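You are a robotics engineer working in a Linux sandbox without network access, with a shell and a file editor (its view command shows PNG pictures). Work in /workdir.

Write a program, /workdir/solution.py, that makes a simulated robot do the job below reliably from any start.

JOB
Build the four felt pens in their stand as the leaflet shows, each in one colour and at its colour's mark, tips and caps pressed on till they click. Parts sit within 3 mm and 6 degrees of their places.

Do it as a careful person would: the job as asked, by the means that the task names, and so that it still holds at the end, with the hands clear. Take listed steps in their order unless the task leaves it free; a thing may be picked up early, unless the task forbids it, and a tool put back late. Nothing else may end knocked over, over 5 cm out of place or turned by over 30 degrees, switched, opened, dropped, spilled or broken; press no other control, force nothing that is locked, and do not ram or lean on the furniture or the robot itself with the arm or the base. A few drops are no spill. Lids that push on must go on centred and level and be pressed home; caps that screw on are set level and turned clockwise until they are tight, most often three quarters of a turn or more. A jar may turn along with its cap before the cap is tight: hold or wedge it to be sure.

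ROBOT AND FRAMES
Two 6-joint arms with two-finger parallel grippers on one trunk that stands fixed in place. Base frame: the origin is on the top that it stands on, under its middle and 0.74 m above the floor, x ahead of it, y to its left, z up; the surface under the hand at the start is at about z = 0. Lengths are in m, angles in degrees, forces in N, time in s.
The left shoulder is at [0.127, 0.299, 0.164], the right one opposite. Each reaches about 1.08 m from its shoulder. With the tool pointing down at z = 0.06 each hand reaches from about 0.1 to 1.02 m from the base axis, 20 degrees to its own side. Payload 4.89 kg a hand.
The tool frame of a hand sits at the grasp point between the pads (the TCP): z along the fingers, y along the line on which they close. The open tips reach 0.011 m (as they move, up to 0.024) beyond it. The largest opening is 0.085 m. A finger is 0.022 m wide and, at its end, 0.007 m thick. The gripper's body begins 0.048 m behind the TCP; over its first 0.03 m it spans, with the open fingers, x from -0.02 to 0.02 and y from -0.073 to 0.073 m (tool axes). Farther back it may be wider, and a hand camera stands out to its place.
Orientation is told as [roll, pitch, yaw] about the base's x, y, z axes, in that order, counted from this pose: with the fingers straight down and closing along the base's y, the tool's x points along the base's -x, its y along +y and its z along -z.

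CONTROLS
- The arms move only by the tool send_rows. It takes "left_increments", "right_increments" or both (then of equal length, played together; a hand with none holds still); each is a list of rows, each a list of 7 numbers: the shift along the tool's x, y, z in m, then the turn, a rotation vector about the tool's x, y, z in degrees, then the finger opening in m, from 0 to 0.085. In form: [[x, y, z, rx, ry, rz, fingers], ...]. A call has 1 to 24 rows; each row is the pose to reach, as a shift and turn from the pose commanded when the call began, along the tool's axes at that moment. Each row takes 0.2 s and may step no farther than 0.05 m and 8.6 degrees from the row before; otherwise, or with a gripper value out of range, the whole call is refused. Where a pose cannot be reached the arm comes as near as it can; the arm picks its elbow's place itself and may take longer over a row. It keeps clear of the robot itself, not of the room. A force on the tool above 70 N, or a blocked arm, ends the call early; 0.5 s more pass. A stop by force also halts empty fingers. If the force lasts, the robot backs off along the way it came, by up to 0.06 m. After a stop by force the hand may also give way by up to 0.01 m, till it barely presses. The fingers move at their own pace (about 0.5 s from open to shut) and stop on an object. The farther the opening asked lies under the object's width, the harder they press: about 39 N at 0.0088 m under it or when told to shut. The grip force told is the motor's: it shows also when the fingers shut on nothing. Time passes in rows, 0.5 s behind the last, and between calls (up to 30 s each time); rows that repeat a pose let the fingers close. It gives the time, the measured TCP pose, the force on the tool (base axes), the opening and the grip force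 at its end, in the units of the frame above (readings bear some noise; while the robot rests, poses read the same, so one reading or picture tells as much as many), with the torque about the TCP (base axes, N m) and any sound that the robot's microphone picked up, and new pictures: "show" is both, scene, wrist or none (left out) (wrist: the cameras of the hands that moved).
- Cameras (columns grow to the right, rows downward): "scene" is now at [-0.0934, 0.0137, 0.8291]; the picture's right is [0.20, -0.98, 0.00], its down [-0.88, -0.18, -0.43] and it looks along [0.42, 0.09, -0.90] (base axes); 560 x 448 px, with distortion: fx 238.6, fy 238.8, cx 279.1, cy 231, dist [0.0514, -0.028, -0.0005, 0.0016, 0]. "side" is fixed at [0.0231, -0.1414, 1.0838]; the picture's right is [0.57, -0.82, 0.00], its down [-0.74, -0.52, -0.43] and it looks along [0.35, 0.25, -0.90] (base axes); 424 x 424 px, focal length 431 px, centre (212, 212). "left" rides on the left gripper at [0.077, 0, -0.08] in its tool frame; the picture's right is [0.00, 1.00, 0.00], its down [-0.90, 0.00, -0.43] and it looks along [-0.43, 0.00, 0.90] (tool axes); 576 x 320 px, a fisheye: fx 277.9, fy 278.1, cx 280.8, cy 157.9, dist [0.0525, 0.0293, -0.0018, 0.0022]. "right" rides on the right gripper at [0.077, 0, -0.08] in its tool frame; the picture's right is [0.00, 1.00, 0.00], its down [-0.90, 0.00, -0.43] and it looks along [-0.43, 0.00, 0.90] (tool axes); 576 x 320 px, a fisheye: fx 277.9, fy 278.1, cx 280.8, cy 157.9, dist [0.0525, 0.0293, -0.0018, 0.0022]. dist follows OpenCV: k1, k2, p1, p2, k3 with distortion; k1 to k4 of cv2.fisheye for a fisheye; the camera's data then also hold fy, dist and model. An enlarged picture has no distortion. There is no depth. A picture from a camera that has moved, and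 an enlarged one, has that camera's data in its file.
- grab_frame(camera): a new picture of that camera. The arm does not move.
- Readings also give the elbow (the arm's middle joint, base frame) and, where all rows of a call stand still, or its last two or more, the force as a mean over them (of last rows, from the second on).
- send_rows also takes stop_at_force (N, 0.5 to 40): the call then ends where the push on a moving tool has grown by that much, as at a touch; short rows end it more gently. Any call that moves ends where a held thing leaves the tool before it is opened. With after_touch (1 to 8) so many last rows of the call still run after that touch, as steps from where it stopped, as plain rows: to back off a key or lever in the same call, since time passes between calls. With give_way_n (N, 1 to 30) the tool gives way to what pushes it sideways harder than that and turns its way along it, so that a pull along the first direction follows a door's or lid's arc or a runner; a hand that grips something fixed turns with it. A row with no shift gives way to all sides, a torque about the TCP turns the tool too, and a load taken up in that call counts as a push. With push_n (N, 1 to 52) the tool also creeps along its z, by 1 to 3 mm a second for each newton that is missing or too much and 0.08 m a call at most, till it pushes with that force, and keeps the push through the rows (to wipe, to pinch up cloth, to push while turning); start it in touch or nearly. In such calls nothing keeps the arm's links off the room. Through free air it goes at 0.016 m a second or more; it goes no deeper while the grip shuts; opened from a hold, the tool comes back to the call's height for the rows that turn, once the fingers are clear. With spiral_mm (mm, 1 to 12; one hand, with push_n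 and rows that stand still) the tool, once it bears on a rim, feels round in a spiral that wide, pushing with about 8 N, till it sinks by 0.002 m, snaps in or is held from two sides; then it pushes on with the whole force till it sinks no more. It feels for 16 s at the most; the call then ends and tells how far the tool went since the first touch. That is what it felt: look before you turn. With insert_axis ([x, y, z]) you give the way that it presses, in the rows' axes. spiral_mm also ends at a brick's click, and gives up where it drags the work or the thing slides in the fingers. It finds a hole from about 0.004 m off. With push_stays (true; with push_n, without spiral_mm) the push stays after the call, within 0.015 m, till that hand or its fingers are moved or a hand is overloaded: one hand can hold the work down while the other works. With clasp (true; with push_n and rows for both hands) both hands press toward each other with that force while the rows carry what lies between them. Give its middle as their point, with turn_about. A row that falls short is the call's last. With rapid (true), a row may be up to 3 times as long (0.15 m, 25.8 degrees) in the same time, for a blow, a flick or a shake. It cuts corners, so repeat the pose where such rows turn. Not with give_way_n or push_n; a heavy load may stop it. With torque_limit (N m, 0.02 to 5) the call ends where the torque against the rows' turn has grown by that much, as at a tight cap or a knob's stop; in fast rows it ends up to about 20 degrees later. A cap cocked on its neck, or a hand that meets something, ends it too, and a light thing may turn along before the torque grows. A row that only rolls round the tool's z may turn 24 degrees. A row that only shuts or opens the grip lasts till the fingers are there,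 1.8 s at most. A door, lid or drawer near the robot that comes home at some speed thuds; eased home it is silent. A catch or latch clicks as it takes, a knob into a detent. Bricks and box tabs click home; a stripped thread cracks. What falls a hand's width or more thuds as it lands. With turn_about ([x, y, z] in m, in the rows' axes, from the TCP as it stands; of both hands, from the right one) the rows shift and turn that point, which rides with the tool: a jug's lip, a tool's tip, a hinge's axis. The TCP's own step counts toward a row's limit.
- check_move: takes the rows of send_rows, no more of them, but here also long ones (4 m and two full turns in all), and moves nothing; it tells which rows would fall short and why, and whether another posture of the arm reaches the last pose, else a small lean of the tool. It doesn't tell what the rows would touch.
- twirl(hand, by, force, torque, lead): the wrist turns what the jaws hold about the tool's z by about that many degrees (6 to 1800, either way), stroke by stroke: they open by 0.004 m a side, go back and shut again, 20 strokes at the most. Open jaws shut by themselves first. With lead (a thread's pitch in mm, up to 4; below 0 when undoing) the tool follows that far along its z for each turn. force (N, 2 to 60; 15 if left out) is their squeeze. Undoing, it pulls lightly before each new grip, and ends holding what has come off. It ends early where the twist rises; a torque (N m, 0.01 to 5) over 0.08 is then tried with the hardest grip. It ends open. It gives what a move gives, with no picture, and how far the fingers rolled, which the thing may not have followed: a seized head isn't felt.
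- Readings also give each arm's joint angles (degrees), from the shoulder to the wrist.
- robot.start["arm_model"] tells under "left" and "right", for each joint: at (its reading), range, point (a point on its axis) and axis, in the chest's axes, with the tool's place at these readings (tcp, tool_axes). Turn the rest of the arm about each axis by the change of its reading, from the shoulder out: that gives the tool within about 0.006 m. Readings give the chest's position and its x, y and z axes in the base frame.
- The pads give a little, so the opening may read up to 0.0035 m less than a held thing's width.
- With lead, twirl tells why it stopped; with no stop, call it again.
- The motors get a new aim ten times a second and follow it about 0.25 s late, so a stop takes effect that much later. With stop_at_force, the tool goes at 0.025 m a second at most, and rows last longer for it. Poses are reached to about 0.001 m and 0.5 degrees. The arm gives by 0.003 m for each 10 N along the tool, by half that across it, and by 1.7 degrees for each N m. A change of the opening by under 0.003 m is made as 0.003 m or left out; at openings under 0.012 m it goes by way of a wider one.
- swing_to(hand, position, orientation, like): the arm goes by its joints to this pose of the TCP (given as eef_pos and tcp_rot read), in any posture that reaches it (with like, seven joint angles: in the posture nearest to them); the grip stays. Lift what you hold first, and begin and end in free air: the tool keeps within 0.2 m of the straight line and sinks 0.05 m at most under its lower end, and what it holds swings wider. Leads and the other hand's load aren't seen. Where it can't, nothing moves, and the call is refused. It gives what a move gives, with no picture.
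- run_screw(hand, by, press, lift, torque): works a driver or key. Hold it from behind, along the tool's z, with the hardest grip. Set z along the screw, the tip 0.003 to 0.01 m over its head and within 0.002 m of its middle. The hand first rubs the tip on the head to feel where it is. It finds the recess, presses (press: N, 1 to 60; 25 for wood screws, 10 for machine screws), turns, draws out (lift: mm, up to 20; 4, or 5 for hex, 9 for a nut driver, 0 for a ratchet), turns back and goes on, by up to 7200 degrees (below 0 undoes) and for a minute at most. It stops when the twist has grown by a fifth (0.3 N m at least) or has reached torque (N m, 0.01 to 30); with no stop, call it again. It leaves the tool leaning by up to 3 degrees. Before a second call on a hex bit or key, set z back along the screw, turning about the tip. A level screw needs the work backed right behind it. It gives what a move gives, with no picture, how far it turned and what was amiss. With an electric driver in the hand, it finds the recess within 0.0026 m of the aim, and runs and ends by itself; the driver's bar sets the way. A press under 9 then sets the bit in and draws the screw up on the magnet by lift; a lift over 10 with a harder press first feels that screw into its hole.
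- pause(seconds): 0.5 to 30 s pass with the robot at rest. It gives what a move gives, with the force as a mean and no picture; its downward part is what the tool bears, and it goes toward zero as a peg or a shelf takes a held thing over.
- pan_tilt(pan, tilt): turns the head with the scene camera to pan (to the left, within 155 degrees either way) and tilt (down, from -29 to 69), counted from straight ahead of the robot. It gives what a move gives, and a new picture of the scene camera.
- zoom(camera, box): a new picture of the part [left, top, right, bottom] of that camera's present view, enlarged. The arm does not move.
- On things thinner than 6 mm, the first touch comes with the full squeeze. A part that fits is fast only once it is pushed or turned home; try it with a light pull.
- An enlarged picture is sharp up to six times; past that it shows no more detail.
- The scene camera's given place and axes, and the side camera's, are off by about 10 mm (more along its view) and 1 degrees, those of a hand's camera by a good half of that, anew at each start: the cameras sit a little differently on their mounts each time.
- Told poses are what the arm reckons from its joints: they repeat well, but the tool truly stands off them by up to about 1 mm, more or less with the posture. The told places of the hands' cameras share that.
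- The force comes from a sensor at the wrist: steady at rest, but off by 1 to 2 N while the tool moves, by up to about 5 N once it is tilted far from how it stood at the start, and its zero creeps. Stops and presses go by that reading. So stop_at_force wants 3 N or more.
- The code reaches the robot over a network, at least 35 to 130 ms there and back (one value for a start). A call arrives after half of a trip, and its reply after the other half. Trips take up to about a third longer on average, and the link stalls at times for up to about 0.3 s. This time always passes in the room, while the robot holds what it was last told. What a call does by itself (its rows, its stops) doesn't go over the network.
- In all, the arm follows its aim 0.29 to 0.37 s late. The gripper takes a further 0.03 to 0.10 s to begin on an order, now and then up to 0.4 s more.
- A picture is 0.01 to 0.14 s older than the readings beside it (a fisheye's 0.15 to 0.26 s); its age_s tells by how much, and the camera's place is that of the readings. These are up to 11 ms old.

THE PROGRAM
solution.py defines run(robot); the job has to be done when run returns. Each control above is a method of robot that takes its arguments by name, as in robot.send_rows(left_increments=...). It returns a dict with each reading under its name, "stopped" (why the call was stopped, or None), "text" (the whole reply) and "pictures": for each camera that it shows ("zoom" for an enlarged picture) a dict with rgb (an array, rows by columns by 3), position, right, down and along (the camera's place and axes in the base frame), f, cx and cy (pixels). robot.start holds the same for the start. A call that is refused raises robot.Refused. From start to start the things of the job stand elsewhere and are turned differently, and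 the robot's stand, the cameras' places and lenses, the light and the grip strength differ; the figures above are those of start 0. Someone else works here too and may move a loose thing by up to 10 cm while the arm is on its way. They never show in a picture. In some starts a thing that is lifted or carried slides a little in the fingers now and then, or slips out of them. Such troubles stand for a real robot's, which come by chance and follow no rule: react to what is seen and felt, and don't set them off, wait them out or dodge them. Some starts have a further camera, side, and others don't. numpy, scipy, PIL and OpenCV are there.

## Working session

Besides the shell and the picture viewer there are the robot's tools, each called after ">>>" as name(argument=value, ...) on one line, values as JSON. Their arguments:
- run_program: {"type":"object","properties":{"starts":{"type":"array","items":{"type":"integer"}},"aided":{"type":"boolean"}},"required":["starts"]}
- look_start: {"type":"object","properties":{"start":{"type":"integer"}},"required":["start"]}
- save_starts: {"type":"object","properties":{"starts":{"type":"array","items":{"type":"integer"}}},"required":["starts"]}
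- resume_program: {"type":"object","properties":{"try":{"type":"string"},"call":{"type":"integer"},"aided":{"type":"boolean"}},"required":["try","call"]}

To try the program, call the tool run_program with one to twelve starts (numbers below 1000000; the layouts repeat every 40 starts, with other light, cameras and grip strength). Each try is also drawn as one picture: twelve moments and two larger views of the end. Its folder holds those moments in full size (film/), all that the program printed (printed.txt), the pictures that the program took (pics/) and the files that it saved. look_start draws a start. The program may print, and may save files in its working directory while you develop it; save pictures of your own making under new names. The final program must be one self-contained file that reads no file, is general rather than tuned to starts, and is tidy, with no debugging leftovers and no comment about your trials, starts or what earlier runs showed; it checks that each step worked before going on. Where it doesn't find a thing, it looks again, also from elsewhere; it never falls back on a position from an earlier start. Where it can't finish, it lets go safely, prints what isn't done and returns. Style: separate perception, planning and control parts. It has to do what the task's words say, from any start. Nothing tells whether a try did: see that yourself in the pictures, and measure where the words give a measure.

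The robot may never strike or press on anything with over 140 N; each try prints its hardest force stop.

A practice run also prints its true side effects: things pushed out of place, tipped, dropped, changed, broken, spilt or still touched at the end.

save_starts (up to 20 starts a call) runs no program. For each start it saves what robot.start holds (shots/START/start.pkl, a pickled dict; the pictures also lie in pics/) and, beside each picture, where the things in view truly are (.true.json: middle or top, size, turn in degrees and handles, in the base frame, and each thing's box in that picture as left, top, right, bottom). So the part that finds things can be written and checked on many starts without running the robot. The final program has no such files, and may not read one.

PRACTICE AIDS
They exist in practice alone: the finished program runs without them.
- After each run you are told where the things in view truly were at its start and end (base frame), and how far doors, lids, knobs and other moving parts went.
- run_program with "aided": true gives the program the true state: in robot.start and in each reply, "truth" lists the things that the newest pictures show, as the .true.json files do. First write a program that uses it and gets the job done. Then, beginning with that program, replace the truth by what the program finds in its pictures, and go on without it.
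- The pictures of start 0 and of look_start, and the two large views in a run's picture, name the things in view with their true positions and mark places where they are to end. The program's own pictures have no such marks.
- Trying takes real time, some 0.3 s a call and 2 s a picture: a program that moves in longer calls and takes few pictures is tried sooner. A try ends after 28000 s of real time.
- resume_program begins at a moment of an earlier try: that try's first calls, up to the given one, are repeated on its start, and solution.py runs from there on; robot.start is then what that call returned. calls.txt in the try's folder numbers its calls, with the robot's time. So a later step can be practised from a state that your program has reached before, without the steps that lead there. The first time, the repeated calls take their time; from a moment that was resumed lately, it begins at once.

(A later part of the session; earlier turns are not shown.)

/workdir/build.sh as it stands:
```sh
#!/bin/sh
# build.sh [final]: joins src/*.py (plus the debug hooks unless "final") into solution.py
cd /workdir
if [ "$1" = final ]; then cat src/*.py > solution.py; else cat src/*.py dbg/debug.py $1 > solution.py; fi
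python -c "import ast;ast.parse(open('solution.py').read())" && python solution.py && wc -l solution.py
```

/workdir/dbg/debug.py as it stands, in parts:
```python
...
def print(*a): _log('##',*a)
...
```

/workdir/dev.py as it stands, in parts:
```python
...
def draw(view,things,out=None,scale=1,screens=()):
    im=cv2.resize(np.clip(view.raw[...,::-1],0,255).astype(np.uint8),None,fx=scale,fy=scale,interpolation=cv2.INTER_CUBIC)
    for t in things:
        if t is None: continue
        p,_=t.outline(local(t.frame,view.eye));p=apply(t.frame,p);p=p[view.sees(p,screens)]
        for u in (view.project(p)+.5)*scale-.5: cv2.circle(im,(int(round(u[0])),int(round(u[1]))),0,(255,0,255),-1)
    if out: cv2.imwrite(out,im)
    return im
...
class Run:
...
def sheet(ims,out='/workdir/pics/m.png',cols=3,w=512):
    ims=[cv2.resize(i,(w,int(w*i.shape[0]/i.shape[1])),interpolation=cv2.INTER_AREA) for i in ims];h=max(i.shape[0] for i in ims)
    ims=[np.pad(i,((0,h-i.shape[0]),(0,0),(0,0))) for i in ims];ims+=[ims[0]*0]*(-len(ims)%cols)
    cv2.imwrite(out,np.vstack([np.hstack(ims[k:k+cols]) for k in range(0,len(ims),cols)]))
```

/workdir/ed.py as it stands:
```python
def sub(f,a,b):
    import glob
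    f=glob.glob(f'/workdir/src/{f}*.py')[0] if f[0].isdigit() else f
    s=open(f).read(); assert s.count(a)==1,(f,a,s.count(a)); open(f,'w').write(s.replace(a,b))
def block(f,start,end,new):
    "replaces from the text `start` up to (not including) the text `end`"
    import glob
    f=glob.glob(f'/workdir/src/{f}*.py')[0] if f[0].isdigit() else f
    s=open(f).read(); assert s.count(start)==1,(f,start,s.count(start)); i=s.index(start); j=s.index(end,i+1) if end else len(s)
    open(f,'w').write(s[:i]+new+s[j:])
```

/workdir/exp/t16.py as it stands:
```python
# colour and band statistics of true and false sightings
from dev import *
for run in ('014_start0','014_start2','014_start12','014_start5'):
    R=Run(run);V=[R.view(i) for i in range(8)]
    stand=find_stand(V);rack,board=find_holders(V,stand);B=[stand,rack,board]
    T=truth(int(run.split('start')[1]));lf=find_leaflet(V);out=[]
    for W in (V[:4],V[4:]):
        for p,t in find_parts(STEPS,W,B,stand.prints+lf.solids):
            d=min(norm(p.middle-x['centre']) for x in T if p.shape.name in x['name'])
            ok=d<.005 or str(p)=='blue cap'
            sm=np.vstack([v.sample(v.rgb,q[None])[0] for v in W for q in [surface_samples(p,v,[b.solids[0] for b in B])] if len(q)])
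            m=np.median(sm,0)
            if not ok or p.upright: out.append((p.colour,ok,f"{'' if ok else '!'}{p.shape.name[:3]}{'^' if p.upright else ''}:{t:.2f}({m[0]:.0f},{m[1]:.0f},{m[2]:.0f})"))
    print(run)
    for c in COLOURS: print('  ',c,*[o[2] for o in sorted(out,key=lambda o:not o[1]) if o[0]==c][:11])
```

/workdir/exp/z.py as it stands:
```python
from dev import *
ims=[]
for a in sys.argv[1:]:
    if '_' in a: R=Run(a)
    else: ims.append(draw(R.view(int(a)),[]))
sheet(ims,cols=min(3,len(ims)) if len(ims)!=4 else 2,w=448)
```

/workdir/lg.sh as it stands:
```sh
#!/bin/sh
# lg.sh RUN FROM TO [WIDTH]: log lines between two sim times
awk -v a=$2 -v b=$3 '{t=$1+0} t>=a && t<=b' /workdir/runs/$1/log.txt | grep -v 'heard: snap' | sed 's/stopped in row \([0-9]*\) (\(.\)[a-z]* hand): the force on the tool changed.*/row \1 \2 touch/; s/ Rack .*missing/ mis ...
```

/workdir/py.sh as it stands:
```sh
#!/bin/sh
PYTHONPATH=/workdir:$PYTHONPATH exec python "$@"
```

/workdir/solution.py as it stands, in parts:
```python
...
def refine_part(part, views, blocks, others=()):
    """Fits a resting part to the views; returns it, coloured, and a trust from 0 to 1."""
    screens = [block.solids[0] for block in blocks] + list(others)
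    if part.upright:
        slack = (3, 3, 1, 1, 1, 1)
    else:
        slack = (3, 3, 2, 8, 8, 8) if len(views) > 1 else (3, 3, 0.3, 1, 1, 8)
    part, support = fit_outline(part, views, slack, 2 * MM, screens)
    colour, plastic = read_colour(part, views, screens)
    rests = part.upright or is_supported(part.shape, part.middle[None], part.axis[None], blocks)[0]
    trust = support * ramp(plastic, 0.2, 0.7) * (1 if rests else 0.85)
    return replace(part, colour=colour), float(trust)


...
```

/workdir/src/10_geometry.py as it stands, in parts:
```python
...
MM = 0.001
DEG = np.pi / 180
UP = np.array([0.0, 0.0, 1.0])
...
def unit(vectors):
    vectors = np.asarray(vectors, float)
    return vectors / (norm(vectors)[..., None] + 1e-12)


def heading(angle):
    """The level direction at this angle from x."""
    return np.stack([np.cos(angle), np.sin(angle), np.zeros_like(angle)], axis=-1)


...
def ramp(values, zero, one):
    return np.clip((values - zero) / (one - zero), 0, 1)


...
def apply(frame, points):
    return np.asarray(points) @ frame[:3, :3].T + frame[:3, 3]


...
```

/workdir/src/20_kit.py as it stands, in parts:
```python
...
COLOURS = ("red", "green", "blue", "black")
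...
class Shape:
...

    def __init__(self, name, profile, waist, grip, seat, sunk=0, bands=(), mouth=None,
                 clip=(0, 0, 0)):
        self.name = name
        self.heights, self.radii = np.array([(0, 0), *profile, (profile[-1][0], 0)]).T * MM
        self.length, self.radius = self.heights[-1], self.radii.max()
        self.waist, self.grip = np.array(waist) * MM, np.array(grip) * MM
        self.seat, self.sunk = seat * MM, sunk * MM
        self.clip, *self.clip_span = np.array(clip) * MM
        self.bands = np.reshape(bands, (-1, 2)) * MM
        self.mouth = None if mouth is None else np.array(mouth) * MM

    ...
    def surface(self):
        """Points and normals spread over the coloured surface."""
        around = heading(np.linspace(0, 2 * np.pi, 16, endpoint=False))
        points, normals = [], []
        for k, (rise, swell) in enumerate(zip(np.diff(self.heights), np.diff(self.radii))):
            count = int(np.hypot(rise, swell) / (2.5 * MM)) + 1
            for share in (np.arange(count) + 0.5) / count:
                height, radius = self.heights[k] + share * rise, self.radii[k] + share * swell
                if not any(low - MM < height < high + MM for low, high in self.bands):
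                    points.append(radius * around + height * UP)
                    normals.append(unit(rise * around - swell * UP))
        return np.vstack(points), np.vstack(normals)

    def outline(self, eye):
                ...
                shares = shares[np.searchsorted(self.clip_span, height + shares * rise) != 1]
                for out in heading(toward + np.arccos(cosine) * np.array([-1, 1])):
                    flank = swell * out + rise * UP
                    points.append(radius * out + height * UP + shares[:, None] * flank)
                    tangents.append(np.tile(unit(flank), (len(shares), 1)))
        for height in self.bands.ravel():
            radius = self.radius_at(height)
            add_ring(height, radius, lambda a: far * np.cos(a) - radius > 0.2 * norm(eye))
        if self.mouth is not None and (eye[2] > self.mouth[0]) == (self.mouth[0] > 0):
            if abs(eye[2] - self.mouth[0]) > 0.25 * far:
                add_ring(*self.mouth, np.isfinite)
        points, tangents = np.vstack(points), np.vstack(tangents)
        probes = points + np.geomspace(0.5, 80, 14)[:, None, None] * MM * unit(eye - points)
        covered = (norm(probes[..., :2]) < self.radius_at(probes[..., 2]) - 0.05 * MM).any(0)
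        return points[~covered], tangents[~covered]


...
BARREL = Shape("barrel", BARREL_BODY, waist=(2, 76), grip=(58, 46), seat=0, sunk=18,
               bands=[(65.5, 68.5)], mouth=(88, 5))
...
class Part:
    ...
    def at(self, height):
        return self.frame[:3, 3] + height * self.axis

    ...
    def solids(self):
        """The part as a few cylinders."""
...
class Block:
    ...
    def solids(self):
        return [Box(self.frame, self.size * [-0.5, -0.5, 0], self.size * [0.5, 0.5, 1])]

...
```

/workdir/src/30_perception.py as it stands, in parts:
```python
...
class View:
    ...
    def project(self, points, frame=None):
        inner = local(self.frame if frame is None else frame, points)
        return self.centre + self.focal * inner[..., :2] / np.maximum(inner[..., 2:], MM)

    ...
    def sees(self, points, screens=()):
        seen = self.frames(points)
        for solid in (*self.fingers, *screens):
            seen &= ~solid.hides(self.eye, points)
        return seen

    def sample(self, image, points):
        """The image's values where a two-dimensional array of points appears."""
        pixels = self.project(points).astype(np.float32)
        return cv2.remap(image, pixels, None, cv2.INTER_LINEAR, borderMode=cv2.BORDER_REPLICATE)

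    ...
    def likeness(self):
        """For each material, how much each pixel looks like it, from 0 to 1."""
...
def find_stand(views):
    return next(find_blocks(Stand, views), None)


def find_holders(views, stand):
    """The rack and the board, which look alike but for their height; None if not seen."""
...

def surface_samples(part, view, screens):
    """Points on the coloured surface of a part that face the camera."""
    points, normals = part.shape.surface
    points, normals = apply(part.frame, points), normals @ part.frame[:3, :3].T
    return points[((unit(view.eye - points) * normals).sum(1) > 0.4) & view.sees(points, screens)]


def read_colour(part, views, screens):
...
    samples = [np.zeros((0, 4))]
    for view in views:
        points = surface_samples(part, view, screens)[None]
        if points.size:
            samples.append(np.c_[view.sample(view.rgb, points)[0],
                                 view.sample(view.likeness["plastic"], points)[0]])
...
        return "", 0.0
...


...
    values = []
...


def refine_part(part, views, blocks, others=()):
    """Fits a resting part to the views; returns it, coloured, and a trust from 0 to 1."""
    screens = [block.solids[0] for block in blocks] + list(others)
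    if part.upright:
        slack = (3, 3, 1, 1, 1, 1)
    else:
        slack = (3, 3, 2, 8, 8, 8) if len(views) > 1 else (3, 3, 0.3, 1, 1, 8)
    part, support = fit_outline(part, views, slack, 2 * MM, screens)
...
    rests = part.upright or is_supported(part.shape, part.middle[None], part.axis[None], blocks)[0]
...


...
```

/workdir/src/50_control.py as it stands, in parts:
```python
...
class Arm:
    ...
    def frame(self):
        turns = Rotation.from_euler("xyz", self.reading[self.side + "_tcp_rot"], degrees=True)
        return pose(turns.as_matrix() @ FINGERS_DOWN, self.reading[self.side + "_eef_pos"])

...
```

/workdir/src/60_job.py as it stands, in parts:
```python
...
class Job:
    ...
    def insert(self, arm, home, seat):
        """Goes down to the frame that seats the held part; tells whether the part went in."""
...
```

```bash
cd /workdir && grep -n "def is_under\|def key\|def place" src/*.py && cat > exp/edit3.py <<'E'
import sys; sys.path.insert(0,'/workdir')
from ed import *
block('30','def read_colour','def refine_part','''def read_colour(part, views, screens):
    """The name of a part's colour, and how much its surface looks like such a part's, 0 to 1."""
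    samples = [np.zeros((0, 4))]
    for view in views:
        points = surface_samples(part, view, screens)[None]
        if points.size:
            samples.append(np.c_[view.sample(view.rgb, points)[0],
                                 view.sample(view.likeness["plastic"], points)[0]])
    rgb, plastic = np.hsplit(np.vstack(samples), [3])
    if len(rgb) < 8:
        return "", 0.0
    red, green, blue = rgb.T / (rgb.sum(1) + 1)
    leads = np.percentile([red - np.maximum(green, blue) - 0.17, green - np.maximum(red, blue) - 0.03,
                           blue - np.maximum(red, green) - 0.045, 0 * red], 65, axis=1)
    brown = np.median(np.minimum(red, green) - blue)
    look = ramp(plastic.mean(), 0.2, 0.7) * ramp(brown, 0.13, 0.08)
    white = band_brightness(part, views, screens) / (np.median(rgb.min(1)) + 1)
    return COLOURS[leads.argmax()], look * (0.5 + 0.5 * ramp(white, 1.15, 1.5))


def band_brightness(part, views, screens):
    """How bright a barrel's or core's white band appears; infinite if none can be made out."""
    normals = heading(np.arange(0, 360, 15) * DEG) @ part.frame[:3, :3].T
    values = []
    for view, (low, high) in itertools.product(views, part.shape.bands):
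        points = part.at((low + high) / 2) + part.shape.radius * normals
        widths = (high - low) * (unit(view.eye - points) * normals).sum(1)
        points = points[(widths > 2.6 * MM) & view.sees(points, screens)]
        if len(points):
            values.extend(view.sample(view.rgb, points[None])[0].min(1))
    return np.median(values) if values else np.inf


''')
sub('30','''    colour, plastic = read_colour(part, views, screens)''','''    colour, look = read_colour(part, views, screens)''')
sub('30','''    trust = support * ramp(plastic, 0.2, 0.7) * (1 if rests else 0.85)
    return replace(part, colour=colour), float(trust)''','''    return replace(part, colour=colour), float(support * look * (1 if rests else 0.85))''')
E
python exp/edit3.py && sed -i 's/if ok or t>.5/if not ok or p.upright/' exp/t16.py && time ./py.sh exp/t16.py
```

```text
src/20_kit.py:119:    def key(self):
src/20_kit.py:142:    def is_under(self, point):
src/40_planning.py:28:    def place(self, key):
014_start0
   red bar^:0.87(117,38,32) ink^:0.82(202,66,62)
   green ink^:0.91(64,104,81) bar^:0.81(48,71,49)
   blue bar^:0.87(39,56,110) ink^:0.81(70,104,177)
   black ink^:0.88(55,54,56) bar^:0.84(51,48,43) !tip^:0.49(43,41,39) !ink^:0.63(66,56,44)
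014_start2
   red ink^:0.80(204,69,64) bar^:0.73(161,49,44)
   green ink^:0.89(70,115,88) bar^:0.79(66,85,58)
   blue bar^:0.88(53,75,149) ink^:0.83(77,110,208)
   black cap^:0.97(66,60,56) ink^:0.82(74,73,75) bar^:0.81(50,46,41) cap^:0.61(70,65,64) !cap^:0.49(78,76,73)
014_start12
   red ink^:0.78(228,87,81) bar^:0.73(157,55,50) bar^:0.69(58,50,49)
   green bar^:0.56(81,98,70) !ink^:0.77(81,120,90)
   blue bar^:0.73(86,89,106) tip^:0.72(91,96,136) cap^:0.85(72,105,202) tip^:0.72(82,82,110) !ink^:0.80(66,81,147)
   black tip^:0.82(83,72,62) ink^:0.81(68,63,64) cap^:0.93(80,74,74) tip^:0.80(82,69,57)
014_start5
   red ink^:0.86(220,79,76) bar^:0.75(154,51,46)
   green ink^:0.82(71,113,86) bar^:0.74(62,82,59)
   blue ink^:0.82(71,104,185) tip^:0.80(100,107,159) bar^:0.77(67,74,92) tip^:0.81(87,95,139)
   black ink^:0.84(65,61,62) bar^:0.70(44,42,40) !tip^:0.47(74,70,72) !ink^:0.57(56,45,34) !tip^:0.47(56,42,32) !cap^:0.47(117,87,73)
real	1m48.082s
user	1m48.075s
sys	0m0.925s
```

```bash
cd /workdir && cat > exp/t17.py <<'E'
from dev import *
R=Run('014_start12');V=[R.view(i) for i in range(8)]
stand=find_stand(V);rack,board=find_holders(V,stand);B=[stand,rack,board]
P=[r for r in (refine_part(p,V[:4],B) for p in rack.slots if p.shape is BARREL) if r[1]>.45]
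ims=[]
for v in V[:3]:
    im=draw(v,[],scale=2)
    for p,t in P:
        q=surface_samples(p,v,[b.solids[0] for b in B]);print(len(q),end=' ')
        for u in v.project(q)*2: cv2.circle(im,(int(u[0]),int(u[1])),0,(255,255,0),-1)
    c=np.clip((v.project(rack.middle+.03*UP)*2).astype(int),330,im.shape[0]-330)
    ims.append(im[c[1]-230:c[1]+230,c[0]-330:c[0]+330])
sheet(ims,w=560)
E
./py.sh exp/t17.py
```

```text
0 48 74 79 76 80 80 77 77 74 40 0 
```

View /workdir/pics/m.png

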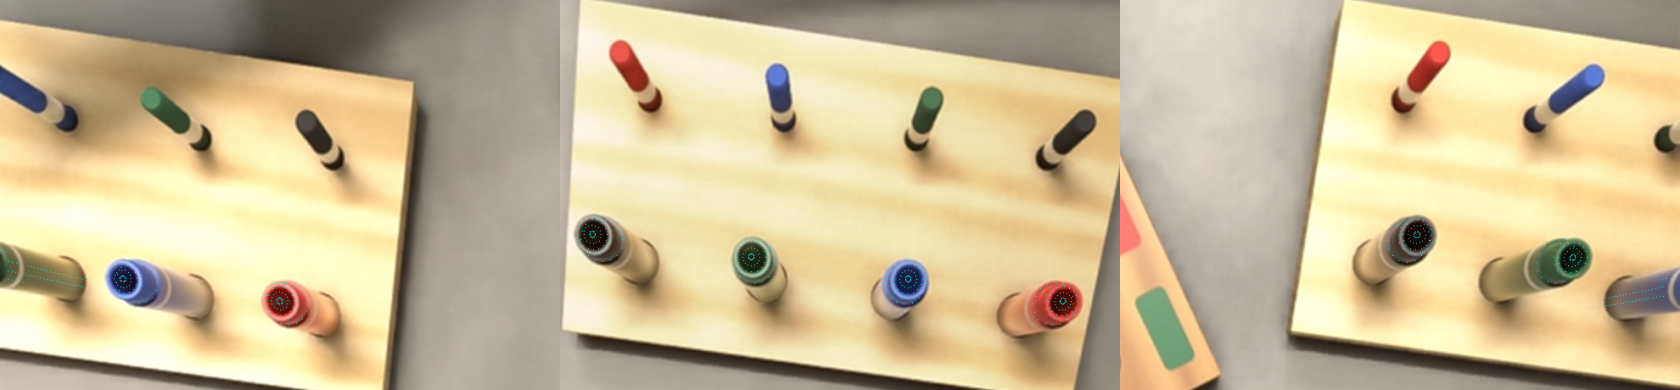

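```bash
cd /workdir && cat > exp/edit4.py <<'E'
import sys; sys.path.insert(0,'/workdir')
from ed import *
sub('20','''                if not any(low - MM < height < high + MM for low, high in self.bands):''','''                bore = self.mouth is not None and height == self.mouth[0] and radius < self.mouth[1] + 0.5 * MM
                if not (bore or any(low - MM < height < high + MM for low, high in self.bands)):''')
sub('20',"bore = self.mouth is not None and height == self.mouth[0] and radius < self.mouth[1] + 0.5 * MM","bore = height == self.mouth[0] and radius < 1.05 * self.mouth[1]")
sub('20',"mouth=None,","mouth=(0, 0),")
sub('20',"self.mouth = None if mouth is None else np.array(mouth) * MM","self.mouth = np.array(mouth) * MM")
sub('20',"if self.mouth is not None and (eye[2]","if self.mouth[1] and (eye[2]")
block('30','def surface_samples','def band_brightness','''def surface_samples(part, views, screens):
    """The colour and likeness to plastic where a part faces the cameras; its flanks mirror."""
    points, normals = part.shape.surface
    points, normals = apply(part.frame, points), normals @ part.frame[:3, :3].T
    samples = [np.zeros((0, 5))]
    for view in views:
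        facing = (unit(view.eye - points) * normals).sum(1)
        values = [view.sample(image, points[None])[0]
                  for image in (view.rgb, view.likeness["plastic"])]
        samples.append(np.column_stack([facing, *values])[(facing > 0.3) & view.sees(points, screens)])
    samples = np.vstack(samples)
    samples = samples[np.argsort(-samples[:, 0])]
    samples = samples[:max(len(samples) // 3, np.count_nonzero(samples[:, 0] > 0.6))]
    return samples[:, 1:4], samples[:, 4]


def read_colour(part, views, screens):
    """The name of a part's colour, and how much its surface looks like such a part's, 0 to 1."""
    rgb, plastic = surface_samples(part, views, screens)
    if len(rgb) < 8:
        return "", 0.0
    red, green, blue = np.median(rgb.T / (rgb.sum(1) + 1), axis=1)
    leads = (red - max(green, blue) - 0.17, green - max(red, blue) - 0.03,
             blue - max(red, green) - 0.05, 0)
    white = band_brightness(part, views, screens) / (np.median(rgb.min(1)) + 1)
    look = (ramp(plastic.mean(), 0.2, 0.7) * ramp(min(red, green) - blue, 0.12, 0.06)
            * ramp(white, 0.8, 1.5))
    return COLOURS[int(np.argmax(leads))], look


''')
sub('30',"            * ramp(white, 0.8, 1.5))","            * (1 + ramp(white, 1.15, 1.5)) / 2)")
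sub('30','''        samples.append(np.column_stack([facing, *values])[(facing > 0.3) & view.sees(points, screens)])''','''        shown = (facing > 0.3) & view.sees(points, screens)
        samples.append(np.column_stack([facing, *values])[shown])''')
sub('exp/t16.py',"sm=np.vstack([v.sample(v.rgb,q[None])[0] for v in W for q in [surface_samples(p,v,[b.solids[0] for b in B])] if len(q)])","sm=surface_samples(p,W,[b.solids[0] for b in B])[0]")
E
python exp/edit4.py && time ./py.sh exp/t16.py
```

```text
014_start0
   red bar^:0.87(168,59,52) ink^:0.82(203,68,64)
   green ink^:0.91(64,105,81) bar^:0.81(65,88,67)
   blue bar^:0.87(68,87,158) ink^:0.81(71,106,199)
   black ink^:0.88(55,54,57) bar^:0.84(67,61,53) !tip^:0.49(44,42,41) !ink^:0.58(68,58,44) !ink:0.46(55,54,46)
014_start2
   red ink^:0.80(220,74,71) bar^:0.73(200,78,69)
   green ink^:0.89(70,115,88) bar^:0.79(85,119,90)
   blue bar^:0.88(80,105,187) ink^:0.83(77,111,208)
   black cap^:0.97(65,62,63) ink^:0.82(74,74,76) bar^:0.81(66,60,53) cap^:0.61(70,67,67) !cap^:0.49(78,76,74)
014_start12
   red ink^:0.78(228,87,81) bar^:0.73(193,84,72)
   green bar^:0.72(105,110,82) !ink^:0.77(82,120,90)
   blue bar^:0.73(111,129,195) tip^:0.72(77,86,136) cap^:0.85(79,113,214) tip^:0.72(84,83,115) !ink^:0.69(91,123,225)
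   black tip^:0.82(85,74,64) ink^:0.81(66,63,64) bar^:0.69(103,96,94) cap^:0.93(86,81,81) tip^:0.80(78,67,55) !ink:0.56(55,46,41)
014_start5
   red ink^:0.86(224,79,76) bar^:0.75(182,74,65)
   green ink^:0.82(72,116,89) bar^:0.74(76,93,69)
   blue ink^:0.82(72,105,194) tip^:0.80(93,106,160) bar^:0.77(79,99,166) tip^:0.81(84,101,151)
   black ink^:0.84(61,60,62) bar^:0.70(71,66,62) !tip^:0.47(79,76,79) !ink^:0.54(58,46,39)
real	1m54.273s
user	1m54.419s
sys	0m0.891s
```

```bash
cd /workdir && cat > exp/edit5.py <<'E'
import sys; sys.path.insert(0,'/workdir')
from ed import *
block('30','''    leads = (red - max(green, blue) - 0.17''','def band_brightness','''    leads = {"red": red - green - 0.17, "green": green - (red + blue) / 2 - 0.033,
             "blue": blue - max(red, green) - 0.055, "black": 0, "": min(red, green) - blue - 0.085}
    colour = max(leads, key=leads.get)
    white = band_brightness(part, views, screens) / (np.median(rgb.min(1)) + 1)
    return colour, bool(colour) * ramp(plastic.mean(), 0.2, 0.7) * (1 + ramp(white, 1.15, 1.5)) / 2


''')
E
python exp/edit5.py && ./build.sh
```

```text
2205 solution.py
```

>>> run_program(starts=[0,2,5,12,7,10])

```text
start 0: the program ran to its end; ended at 1716 s after 1084 calls; force stops 0; side effects: none; picture: runs/019_start0/film.png
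truly, at the start (base frame, m): pen stand middle [0.282, 0.122, 0.015], turned -77.0 degrees; felt pen barrel middle [0.343, 0.342, 0.048], turned -88.0 degrees; ink core middle [0.277, 0.395, 0.039], turned -88.0 degrees; felt pen barrel middle [0.338, 0.454, 0.048], turned -88.0 degrees; ink core middle [0.282, 0.283, 0.039], turned -88.0 degrees; felt pen barrel middle [0.346, 0.286, 0.048], turned -88.0 degrees; ink core middle [0.274, 0.451, 0.039], turned -88.0 degrees; felt pen barrel middle [0.341, 0.398, 0.048], turned -88.0 degrees; ink core middle [0.279, 0.339, 0.039], turned -88.0 degrees; felt pen tip middle [0.226, -0.283, 0.007], turned -79.0 degrees; felt pen cap middle [0.376, -0.11, 0.025], turned 20.0 degrees; felt pen tip middle [0.197, -0.196, 0.007], turned 169.0 degrees; felt pen cap middle [0.338, -0.048, 0.025], turned -97.0 degrees; felt pen tip middle [0.201, -0.162, 0.007], turned 19.0 degrees; felt pen cap middle [0.315, -0.219, 0.025], turned -108.0 degrees; felt pen tip middle [0.182, -0.064, 0.007], turned 115.0 degrees
truly, at the end (base frame, m): pen stand middle [0.282, 0.122, 0.015], turned -77.0 degrees; felt pen barrel middle [0.273, 0.2, 0.048], turned -58.0 degrees; ink core middle [0.273, 0.2, 0.047], turned -168.0 degrees; felt pen barrel middle [0.285, 0.149, 0.048], turned -37.0 degrees; ink core middle [0.285, 0.15, 0.047], turned -29.0 degrees; felt pen barrel middle [0.296, 0.099, 0.048], turned -59.0 degrees; ink core middle [0.296, 0.1, 0.047], turned 96.0 degrees; felt pen barrel middle [0.307, 0.048, 0.048], turned -42.0 degrees; ink core middle [0.307, 0.048, 0.047], turned -86.0 degrees; felt pen tip middle [0.32, -0.361, 0.007], turned -150.0 degrees; felt pen cap middle [0.376, -0.11, 0.025], turned 20.0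 degrees; felt pen tip middle [0.285, 0.15, 0.103], turned 34.0 degrees; felt pen cap middle [0.285, 0.148, 0.105], turned -78.0 degrees; felt pen tip middle [0.295, 0.099, 0.103], turned -165.0 degrees; felt pen cap middle [0.296, 0.098, 0.105], turned -78.0 degrees; felt pen tip middle [0.307, 0.048, 0.103], turned -135.0 degrees
1716s c1084 z143 Not fitted: green tip, green cap. (0 setbacks, cpu 127)

start 2: the program ran to its end; ended at 1694 s after 1112 calls; force stops 0; side effects: none; picture: runs/019_start2/film.png
truly, at the start (base frame, m): pen stand middle [0.337, 0.179, 0.015], turned 9.0 degrees; felt pen barrel middle [0.339, 0.359, 0.048], turned -93.0 degrees; ink core middle [0.278, 0.419, 0.039], turned -93.0 degrees; felt pen barrel middle [0.345, 0.471, 0.048], turned -93.0 degrees; ink core middle [0.272, 0.307, 0.039], turned -93.0 degrees; felt pen barrel middle [0.336, 0.303, 0.048], turned -93.0 degrees; ink core middle [0.281, 0.475, 0.039], turned -93.0 degrees; felt pen barrel middle [0.342, 0.415, 0.048], turned -93.0 degrees; ink core middle [0.275, 0.363, 0.039], turned -93.0 degrees; felt pen tip middle [0.208, -0.247, 0.007], turned -59.0 degrees; felt pen cap middle [0.332, -0.133, 0.025], turned 15.0 degrees; felt pen tip middle [0.205, -0.164, 0.007], turned 157.0 degrees; felt pen cap middle [0.328, -0.069, 0.025], turned -31.0 degrees; felt pen tip middle [0.215, -0.106, 0.007], turned -25.0 degrees; felt pen cap middle [0.348, -0.183, 0.041], turned 0.0 degrees; felt pen tip middle [0.201, -0.066, 0.007], turned 74.0 degrees
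truly, at the end (base frame, m): pen stand middle [0.337, 0.179, 0.015], turned 9.0 degrees; felt pen barrel middle [0.259, 0.174, 0.048], turned -18.0 degrees; ink core middle [0.259, 0.174, 0.047], turned 123.0 degrees; felt pen barrel middle [0.311, 0.183, 0.048], turned -17.0 degrees; ink core middle [0.311, 0.182, 0.047], turned -66.0 degrees; felt pen barrel middle [0.362, 0.191, 0.048], turned -18.0 degrees; ink core middle [0.362, 0.191, 0.047], turned 135.0 degrees; felt pen barrel middle [0.413, 0.2, 0.048], turned -17.0 degrees; ink core middle [0.413, 0.199, 0.047], turned 159.0 degrees; felt pen tip middle [0.259, 0.174, 0.103], turned -165.0 degrees; felt pen cap middle [0.26, 0.174, 0.105], turned 11.0 degrees; felt pen tip middle [0.311, 0.183, 0.103], turned -91.0 degrees; felt pen cap middle [0.312, 0.183, 0.105], turned 10.0 degrees; felt pen tip middle [0.362, 0.191, 0.103], turned -76.0 degrees; felt pen cap middle [0.363, 0.191, 0.105], turned 10.0 degrees; felt pen tip middle [0.413, 0.2, 0.103], turned -88.0 degrees
933s c586 z73 the red cap is not on its pen. | 1118s c718 z101 the red cap is not on its pen. | 1694s c1112 z157 All four pens are built. (2 setbacks, cpu 131)

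start 5: the program ran to its end; ended at 2524 s after 1463 calls; force stops 0; side effects: none; picture: runs/019_start5/film.png
truly, at the start (base frame, m): pen stand middle [0.293, 0.042, 0.015], turned 15.0 degrees; felt pen barrel middle [0.34, 0.293, 0.048], turned -86.0 degrees; ink core middle [0.273, 0.345, 0.039], turned -86.0 degrees; felt pen barrel middle [0.333, 0.405, 0.048], turned -86.0 degrees; ink core middle [0.28, 0.233, 0.039], turned -86.0 degrees; felt pen barrel middle [0.344, 0.237, 0.048], turned -86.0 degrees; ink core middle [0.269, 0.401, 0.039], turned -86.0 degrees; felt pen barrel middle [0.337, 0.349, 0.048], turned -86.0 degrees; ink core middle [0.277, 0.289, 0.039], turned -86.0 degrees; felt pen tip middle [0.234, -0.286, 0.007], turned -122.0 degrees; felt pen cap middle [0.31, -0.187, 0.025], turned -103.0 degrees; felt pen tip middle [0.229, -0.249, 0.007], turned -51.0 degrees; felt pen cap middle [0.421, -0.111, 0.008], turned 63.0 degrees; felt pen tip middle [0.239, -0.181, 0.007], turned -105.0 degrees; felt pen cap middle [0.319, -0.251, 0.025], turned 99.0 degrees; felt pen tip middle [0.283, -0.121, 0.027], turned -90.0 degrees
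truly, at the end (base frame, m): pen stand middle [0.293, 0.042, 0.015], turned 15.0 degrees; felt pen barrel middle [0.216, 0.029, 0.048], turned 1.0 degrees; ink core middle [0.215, 0.029, 0.047], turned 152.0 degrees; felt pen barrel middle [0.266, 0.042, 0.048], turned -48.0 degrees; ink core middle [0.266, 0.042, 0.047], turned -9.0 degrees; felt pen barrel middle [0.316, 0.056, 0.048], turned 1.0 degrees; ink core middle [0.317, 0.057, 0.047], turned 128.0 degrees; felt pen barrel middle [0.366, 0.07, 0.048], turned -25.0 degrees; ink core middle [0.367, 0.07, 0.047], turned -39.0 degrees; felt pen tip middle [0.234, -0.286, 0.007], turned -122.0 degrees; felt pen cap middle [0.308, -0.194, 0.024], turned -104.0 degrees; felt pen tip middle [0.266, 0.042, 0.103], turned 0.0 degrees; felt pen cap middle [0.267, 0.043, 0.105], turned 18.0 degrees; felt pen tip middle [0.316, 0.056, 0.103], turned 132.0 degrees; felt pen cap middle [0.318, 0.057, 0.105], turned 16.0 degrees; felt pen tip middle [0.366, 0.07, 0.103], turned -103.0 degrees
821s c489 z64 there is no room to take the green tip. | 909s c539 z74 there is no room to take the green tip. | 998s c589 z84 there is no room to take the green tip. | 1087s c639 z94 there is no room to take the green tip. | 1411s c830 z119 the green tip is not where it was. | 2524s c1463 z229 Not fitted: green tip, green cap. (13 setbacks, cpu 307)

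start 12: the program ran to its end; ended at 2445 s after 1531 calls; force stops 0; side effects: none; picture: runs/019_start12/film.png
truly, at the start (base frame, m): pen stand middle [0.242, 0.091, 0.015], turned -154.0 degrees; felt pen barrel middle [0.28, 0.293, 0.048], turned -98.0 degrees; felt pen barrel middle [0.295, 0.404, 0.048], turned -98.0 degrees; ink core middle [0.21, 0.246, 0.039], turned -98.0 degrees; felt pen barrel middle [0.273, 0.238, 0.048], turned -98.0 degrees; ink core middle [0.232, 0.412, 0.039], turned -98.0 degrees; felt pen barrel middle [0.288, 0.349, 0.048], turned -98.0 degrees; felt pen tip middle [0.255, -0.332, 0.007], turned -162.0 degrees; felt pen cap middle [0.384, -0.15, 0.008], turned 19.0 degrees; felt pen tip middle [0.158, -0.198, 0.007], turned 153.0 degrees; felt pen cap middle [0.273, -0.097, 0.025], turned -152.0 degrees; felt pen tip middle [0.233, -0.177, 0.027], turned -90.0 degrees; felt pen cap middle [0.298, -0.233, 0.041], turned 0.0 degrees; felt pen tip middle [0.233, -0.121, 0.027], turned -90.0 degrees; felt pen cap middle [0.298, -0.289, 0.041], turned 0.0 degrees; pen leaflet middle [0.548, 0.014, 0.133], turned -83.0 degrees
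truly, at the end (base frame, m): pen stand middle [0.242, 0.091, 0.015], turned -154.0 degrees; felt pen barrel middle [0.316, 0.118, 0.048], turned -6.0 degrees; felt pen barrel middle [0.269, 0.095, 0.048], turned -8.0 degrees; felt pen barrel middle [0.222, 0.072, 0.048], turned -7.0 degrees; ink core middle [0.222, 0.073, 0.047], turned 61.0 degrees; felt pen barrel middle [0.176, 0.05, 0.048], turned -127.0 degrees; felt pen tip middle [0.255, -0.332, 0.007], turned -162.0 degrees; felt pen cap middle [0.384, -0.15, 0.008], turned 19.0 degrees; felt pen tip middle [0.269, 0.095, 0.103], turned 100.0 degrees; felt pen cap middle [0.268, 0.095, 0.105], turned -155.0 degrees; felt pen tip middle [0.222, 0.072, 0.103], turned -90.0 degrees; felt pen cap middle [0.221, 0.072, 0.105], turned -152.0 degrees; felt pen tip middle [0.176, 0.05, 0.103], turned -90.0 degrees; felt pen cap middle [0.175, 0.049, 0.105], turned -155.0 degrees; barrel block middle [0.252, 0.325, 0.011], turned -98.0 degrees; yellow t-shirt middle [0.182, 0.634, 0.035], its own corners (two of the hem, then the upper outer ends) [[0.157, 0.694, 0.001], [0.204, 0.643, 0.001], [0.17, 0.53, 0.002], [0.142, 0.61, 0.001]], the middle of its top edge [0.161, 0.618, 0.077], 17% lying open
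608s c367 z52 the red tip is not where it was. | 755s c481 z78 there is no room to take the red tip. | 1131s c719 z127 the green tip is not in its place. | 1177s c756 z135 there is no room to take the green tip. | 1266s c800 z144 the green tip is not where it was. | 2444s c1531 z259 Not fitted: green tip, green cap. (14 setbacks, cpu 376)

start 7: the program ran to its end; ended at 2400 s after 1532 calls; force stops 0; side effects: none; picture: runs/019_start7/film.png
truly, at the start (base frame, m): pen stand middle [0.318, 0.006, 0.015], turned -59.0 degrees; felt pen barrel middle [0.334, 0.263, 0.048], turned -88.0 degrees; ink core middle [0.268, 0.316, 0.039], turned -88.0 degrees; felt pen barrel middle [0.33, 0.375, 0.048], turned -88.0 degrees; ink core middle [0.272, 0.205, 0.039], turned -88.0 degrees; felt pen barrel middle [0.336, 0.207, 0.048], turned -88.0 degrees; ink core middle [0.266, 0.372, 0.039], turned -88.0 degrees; felt pen barrel middle [0.332, 0.319, 0.048], turned -88.0 degrees; ink core middle [0.27, 0.261, 0.039], turned -88.0 degrees; felt pen tip middle [0.212, -0.346, 0.007], turned 159.0 degrees; felt pen cap middle [0.428, -0.256, 0.008], turned 11.0 degrees; felt pen tip middle [0.218, -0.274, 0.007], turned 78.0 degrees; felt pen cap middle [0.348, -0.171, 0.041], turned 0.0 degrees; felt pen tip middle [0.24, -0.226, 0.007], turned 73.0 degrees; felt pen cap middle [0.348, -0.283, 0.041], turned 0.0 degrees; felt pen tip middle [0.207, -0.201, 0.007], turned -70.0 degrees
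truly, at the end (base frame, m): pen stand middle [0.318, 0.006, 0.015], turned -59.0 degrees; felt pen barrel middle [0.284, 0.077, 0.048], turned -44.0 degrees; ink core middle [0.284, 0.077, 0.047], turned -43.0 degrees; felt pen barrel middle [0.311, 0.033, 0.048], turned -43.0 degrees; ink core middle [0.311, 0.033, 0.047], turned -12.0 degrees; felt pen barrel middle [0.338, -0.012, 0.048], turned -40.0 degrees; ink core middle [0.338, -0.012, 0.047], turned 125.0 degrees; felt pen barrel middle [0.365, -0.056, 0.048], turned -45.0 degrees; ink core middle [0.365, -0.056, 0.047], turned -42.0 degrees; felt pen tip middle [0.212, -0.346, 0.007], turned 159.0 degrees; felt pen cap middle [0.428, -0.256, 0.008], turned 11.0 degrees; felt pen tip middle [0.311, 0.033, 0.103], turned -150.0 degrees; felt pen cap middle [0.312, 0.032, 0.105], turned -59.0 degrees; felt pen tip middle [0.337, -0.012, 0.103], turned 75.0 degrees; felt pen cap middle [0.338, -0.013, 0.105], turned -59.0 degrees; felt pen tip middle [0.365, -0.056, 0.103], turned -121.0 degrees
639s c416 z59 there is no room to take the green tip. | 719s c466 z69 there is no room to take the green tip. | 798s c516 z79 there is no room to take the green tip. | 879s c566 z89 there is no room to take the green tip. | 1217s c774 z116 there is no room to take the green tip. | 2400s c1532 z247 Not fitted: green tip, green cap. (13 setbacks, cpu 273)

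start 10: the program ran to its end; ended at 3749 s after 2259 calls; force stops 0; side effects: none; picture: runs/019_start10/film.png
truly, at the start (base frame, m): pen stand middle [0.297, -0.02, 0.015], turned -138.0 degrees; felt pen barrel middle [0.326, 0.238, 0.048], turned -94.0 degrees; ink core middle [0.267, 0.298, 0.039], turned -94.0 degrees; felt pen barrel middle [0.335, 0.349, 0.048], turned -94.0 degrees; ink core middle [0.258, 0.187, 0.039], turned -94.0 degrees; felt pen barrel middle [0.322, 0.182, 0.048], turned -94.0 degrees; ink core middle [0.271, 0.354, 0.039], turned -94.0 degrees; felt pen barrel middle [0.331, 0.294, 0.048], turned -94.0 degrees; ink core middle [0.263, 0.243, 0.039], turned -94.0 degrees; felt pen tip middle [0.321, -0.382, 0.007], turned 170.0 degrees; felt pen cap middle [0.354, -0.204, 0.024], turned 57.0 degrees; felt pen tip middle [0.231, -0.296, 0.007], turned 113.0 degrees; felt pen cap middle [0.431, -0.117, 0.008], turned -26.0 degrees; felt pen tip middle [0.283, -0.227, 0.027], turned -90.0 degrees; felt pen cap middle [0.387, -0.306, 0.022], turned 99.0 degrees; felt pen tip middle [0.237, -0.157, 0.007], turned -56.0 degrees
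truly, at the end (base frame, m): pen stand middle [0.297, -0.02, 0.015], turned -139.0 degrees; felt pen barrel middle [0.361, 0.026, 0.048], turned 14.0 degrees; ink core middle [0.36, 0.026, 0.047], turned -51.0 degrees; felt pen barrel middle [0.321, -0.009, 0.048], turned -49.0 degrees; ink core middle [0.321, -0.009, 0.047], turned -51.0 degrees; felt pen barrel middle [0.283, -0.043, 0.048], turned -124.0 degrees; ink core middle [0.283, -0.043, 0.047], turned 128.0 degrees; felt pen barrel middle [0.243, -0.077, 0.048], turned -64.0 degrees; ink core middle [0.244, -0.078, 0.047], turned -30.0 degrees; felt pen tip middle [0.36, 0.026, 0.103], turned 136.0 degrees; felt pen cap middle [0.36, 0.025, 0.105], turned -138.0 degrees; felt pen tip middle [0.231, -0.296, 0.007], turned 113.0 degrees; felt pen cap middle [0.431, -0.117, 0.008], turned -26.0 degrees; felt pen tip middle [0.283, -0.043, 0.103], turned -120.0 degrees; felt pen cap middle [0.282, -0.044, 0.105], turned -138.0 degrees; felt pen tip middle [0.237, -0.157, 0.007], turned -56.0 degrees
704s c430 z69 there is no room to take the red tip. | 784s c477 z79 there is no room to take the red tip. | 863s c524 z89 there is no room to take the red tip. | 942s c571 z99 there is no room to take the red tip. | 1125s c691 z126 the green tip is not in its place. | 3749s c2259 z422 Not fitted: red tip, blue tip, red cap, blue cap. (27 setbacks, cpu 626)
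```

```bash
cd /workdir && grep -n "green tip" runs/019_start0/log.txt | grep -v seen | cut -c1-170 | head -14; echo; ./lg.sh 019_start12 540 1180 150 | grep -v "seen\|gap\|seat\|held" | head -70
```

```text
5:142s c99 z21 stock Stand [283.4 122.7 -0.0] -77.3 Rack [311.3 369.3 -0.7] 92.5 Board [315.5 -154.8 -0.2] -90.0 Leaflet [508.9 101.7 0.0] 6.0 missing ['green tip']
104:749s c472 z73 inspect green tip [226.0 -283.4 6.9] yaw -79 pitch -1.2 moved [-3.4 -0.8 -0.3]
105:749s c472 z73 pick False right green tip w [85.3] None
106:749s c472 z73 pick False left green tip w [85.3] None
107:757s c477 z74   confirm right green tip [0.1 -0.3 0.0] 0.92 tilt 18 open [19.7]
108:764s c481 z74 pick True right green tip w [13.6] [-17.3 0.2 15.9][0.94 0.00 0.34]
111:788s c496 z76 inspect green tip [317.7 -359.7 6.5] yaw -91 pitch -0.4 moved [-2.3 0.3 -0.2]
112:788s c496 z76 pick False right green tip w [85.3] None
113:788s c496 z76 pick False left green tip w [85.3] None
114:798s c501 z77   confirm right green tip [0.0 -0.2 0.0] 0.93 tilt 20 open [25.4]
115:805s c505 z77 pick True right green tip w [13.3] [-17.4 0.2 16.2][0.94 -0.00 0.34]
118:824s c520 z79 inspect green tip [320.6 -359.4 6.1] yaw -90 pitch -0.1 moved [0.6 0.6 -0.6]
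119:824s c520 z79 pick False right green tip w [85.3] None
120:824s c520 z79 pick False left green tip w [85.3] None

558s c338 z48 insert True black ink core off [0.3 0.1 30.9] F [-1.0 -0.8 -0.6]
571s c347 z49   stop: row 6 l touch
574s c349 z49 DONE black ink core 0
596s c361 z51 inspect red tip [158.5 -198.6 7.2] yaw 153 pitch 0.2 moved [0.1 -0.1 1.0]
608s c367 z52 ## Looking again, since the red tip is not where it was.
608s c367 z52   last fits {'Stand': 0.85, 'Board': 0.97, 'Part': 0.0} black tip [158.5 -198.6 7.2] yaw 153 pitch 0.2 0.00
662s c406 z60 stock Stand [241.8 90.2 -0.5] -154.0 missing ['red tip', 'green tip']
755s c481 z78 stock Stand [241.8 90.3 -0.8] -154.0 missing ['green tip']
755s c481 z78 pick False left red tip w [85.1] None
755s c481 z78 pick False right red tip w [85.1] None
755s c481 z78 pick False left red tip w [85.1] None
755s c481 z78 pick False right red tip w [85.1] None
755s c481 z78 ## Looking again, since there is no room to take the red tip.
755s c481 z78   last fits {'Stand': 0.83, 'Board': 0.97, 'Part': 0.72} green cap [384.2 -150.3 9.1] yaw 104 pitch 1.1 0.72
827s c518 z86 stock Stand [242.1 90.0 -0.5] -153.9 missing ['red tip']
920s c593 z104 stock Stand [242.0 90.2 -0.6] -154.0 missing ['green tip']
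961s c603 z106 inspect red tip [101.7 -128.3 6.8] yaw 71 pitch -1.2 moved [0.1 -0.2 0.1]
971s c608 z107   confirm right red tip [0.1 0.3 0.0] 0.99 tilt 46 open [25.4]
978s c612 z107 pick True right red tip w [13.7] [5.2 -0.4 32.8][-0.70 0.00 -0.71]
1003s c633 z108   press 1 zero 1.6 11.6/2 9.4/2 8.6/4 8.1/5 7.5/7 6.6/10 5.7/11 5.4/12 4.8/14 4.2/17 3.6/20 0.3/16 0.8/7 0.9/4 1.0/2
1003s c633 z108 insert True red tip off [-0.6 0.1 0.0] F [-3.6 1.9 1.8]
1006s c635 z108 DONE red tip 1
1087s c710 z126 stock Stand [241.8 90.3 -0.6] -154.0 missing ['green tip']
1131s c719 z127 ## Looking again, since the green tip is not in its place.
1131s c719 z127   last fits {'Stand': 0.84, 'Board': 0.97, 'Part': 0.31} green cap [378.0 -135.4 25.0] yaw 89 pitch -89.9 0.31
1177s c756 z135 stock Stand [241.8 90.2 -0.6] -154.0 missing []
1177s c756 z135 pick False left green tip w [85.1] None
1177s c756 z135 pick False right green tip w [85.1] None
1177s c756 z135 pick False left green tip w [85.1] None
1177s c756 z135 pick False right green tip w [85.1] None
1177s c756 z135 ## Looking again, since there is no room to take the green tip.
1177s c756 z135   last fits {'Stand': 0.82, 'Board': 0.97, 'Part': 0.75} green cap [383.8 -150.4 8.9] yaw 105 pitch 1.1 0.75
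```

```bash
cd /workdir && for s in 5 7 10; do echo == $s; grep "inspect\|no room\|roll\|check:" runs/019_start$s/log.txt | cut -c1-170 | head -9; grep -m1 stock runs/019_start$s/log.txt; done; ./lg.sh 019_start2 900 935; ./lg.sh 019_start2 1090 1120
```

```text
== 5
611s c366 z53 inspect red tip [229.4 -248.2 6.6] yaw -51 pitch 0.9 moved [-0.2 0.0 0.2]
662s c391 z56 inspect red tip [314.5 -400.4 5.7] yaw -90 pitch 0.2 moved [-5.5 -0.4 -1.0]
700s c414 z59 inspect red tip [316.6 -402.3 6.8] yaw -60 pitch 0.1 moved [-3.4 -2.3 0.1]
810s c487 z64 inspect green tip [234.1 -285.0 5.9] yaw -122 pitch -0.4 moved [-0.0 0.4 -1.1]
810s c487 z64 roll False green tip
821s c489 z64 roll False green tip
821s c489 z64 ## Looking again, since there is no room to take the green tip.
898s c537 z74 inspect green tip [234.1 -284.8 5.9] yaw -122 pitch -0.0 moved [-0.3 0.4 -0.6]
898s c537 z74 roll False green tip
147s c99 z21 stock Stand [293.5 42.3 -0.3] 15.4 Rack [306.3 319.0 -0.8] 93.6 Board [315.5 -204.4 -0.6] -90.0 Leaflet [518.2 111.7 0.0] 2.0 missing ['green tip']
== 7
576s c371 z55 inspect red tip [218.1 -274.1 7.3] yaw 78 pitch -0.6 moved [-0.5 -0.3 1.2]
639s c416 z59 inspect green tip [211.6 -346.8 6.8] yaw 159 pitch -0.2 moved [-0.6 -0.1 0.6]
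639s c416 z59 roll False green tip
639s c416 z59 roll False green tip
639s c416 z59 ## Looking again, since there is no room to take the green tip.
719s c466 z69 inspect green tip [211.8 -346.6 6.4] yaw 159 pitch -0.3 moved [-0.3 0.2 0.5]
719s c466 z69 roll False green tip
719s c466 z69 roll False green tip
719s c466 z69 ## Looking again, since there is no room to take the green tip.
139s c98 z21 stock Stand [318.2 5.8 0.7] -58.5 Rack [301.3 289.5 0.9] 92.0 Board [315.7 -255.1 0.0] -90.0 Leaflet [523.3 -52.0 0.0] 0.0 missing ['green cap']
== 10
694s c428 z69 inspect red tip [230.9 -296.4 6.4] yaw 113 pitch -0.6 moved [-0.3 0.3 -0.3]
694s c428 z69 roll False red tip
704s c430 z69 roll False red tip
704s c430 z69 ## Looking again, since there is no room to take the red tip.
774s c475 z79 inspect red tip [231.0 -296.2 6.4] yaw 113 pitch -1.2 moved [-0.0 0.6 -0.4]
774s c475 z79 roll False red tip
784s c477 z79 roll False red tip
784s c477 z79 ## Looking again, since there is no room to take the red tip.
853s c522 z89 inspect red tip [231.0 -296.6 6.3] yaw 113 pitch -0.6 moved [-0.1 0.2 -0.7]
140s c98 z21 stock Stand [296.8 -20.9 -0.0] -138.5 Rack [296.7 267.6 -0.2] 85.7 Board [314.7 -255.3 0.2] -90.0 Leaflet [504.1 35.6 0.0] -4.0 missing ['black barrel', 'green tip']
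906s c571 z71 pick True right red cap w [21.3] [31.8 -0.4 36.0][-0.91 0.00 -0.42]
918s c577 z72   held 0.96 foot [0.6 -0.1 0.3] tilt [-0.2 -0.3 0.4]
918s c577 z72   seat [310.4 182.9 80.0] stand 0.00 [0.0 0.0 0.0] pen 0.89 [0.0 0.1 0.2]
924s c580 z72 insert True red cap off [-0.1 -0.2 1.1] F [1.7 -2.1 -0.7]
933s c586 z73   clip None red cap [310.1 182.8 105.0] yaw 91 pitch 90.0 0.95
933s c586 z73 ## Looking again, since the red cap is not on its pen.
933s c586 z73   last fits {'Stand': 0.84, 'Board': 0.96, 'Part': 0.95} red cap [310.1 182.8 105.0] yaw 91 pitch 90.0 0.95
1097s c706 z100   clip 172.5 red cap [310.5 182.5 104.8] yaw 26 pitch 90.0 0.96
1118s c718 z101   clip None red cap [309.6 182.1 105.3] yaw -148 pitch 90.0 0.93
1118s c718 z101 ## Looking again, since the red cap is not on its pen.
1118s c718 z101   last fits {'Stand': 0.82, 'Board': 0.97, 'Part': 0.93} red cap [309.6 182.1 105.3] yaw -148 pitch 90.0 0.93
```

```bash
cd /workdir && ./py.sh exp/z.py 019_start5 64 019_start7 59 019_start10 69 019_start12 52 019_start2 73 101
```

```text
(no output)
```

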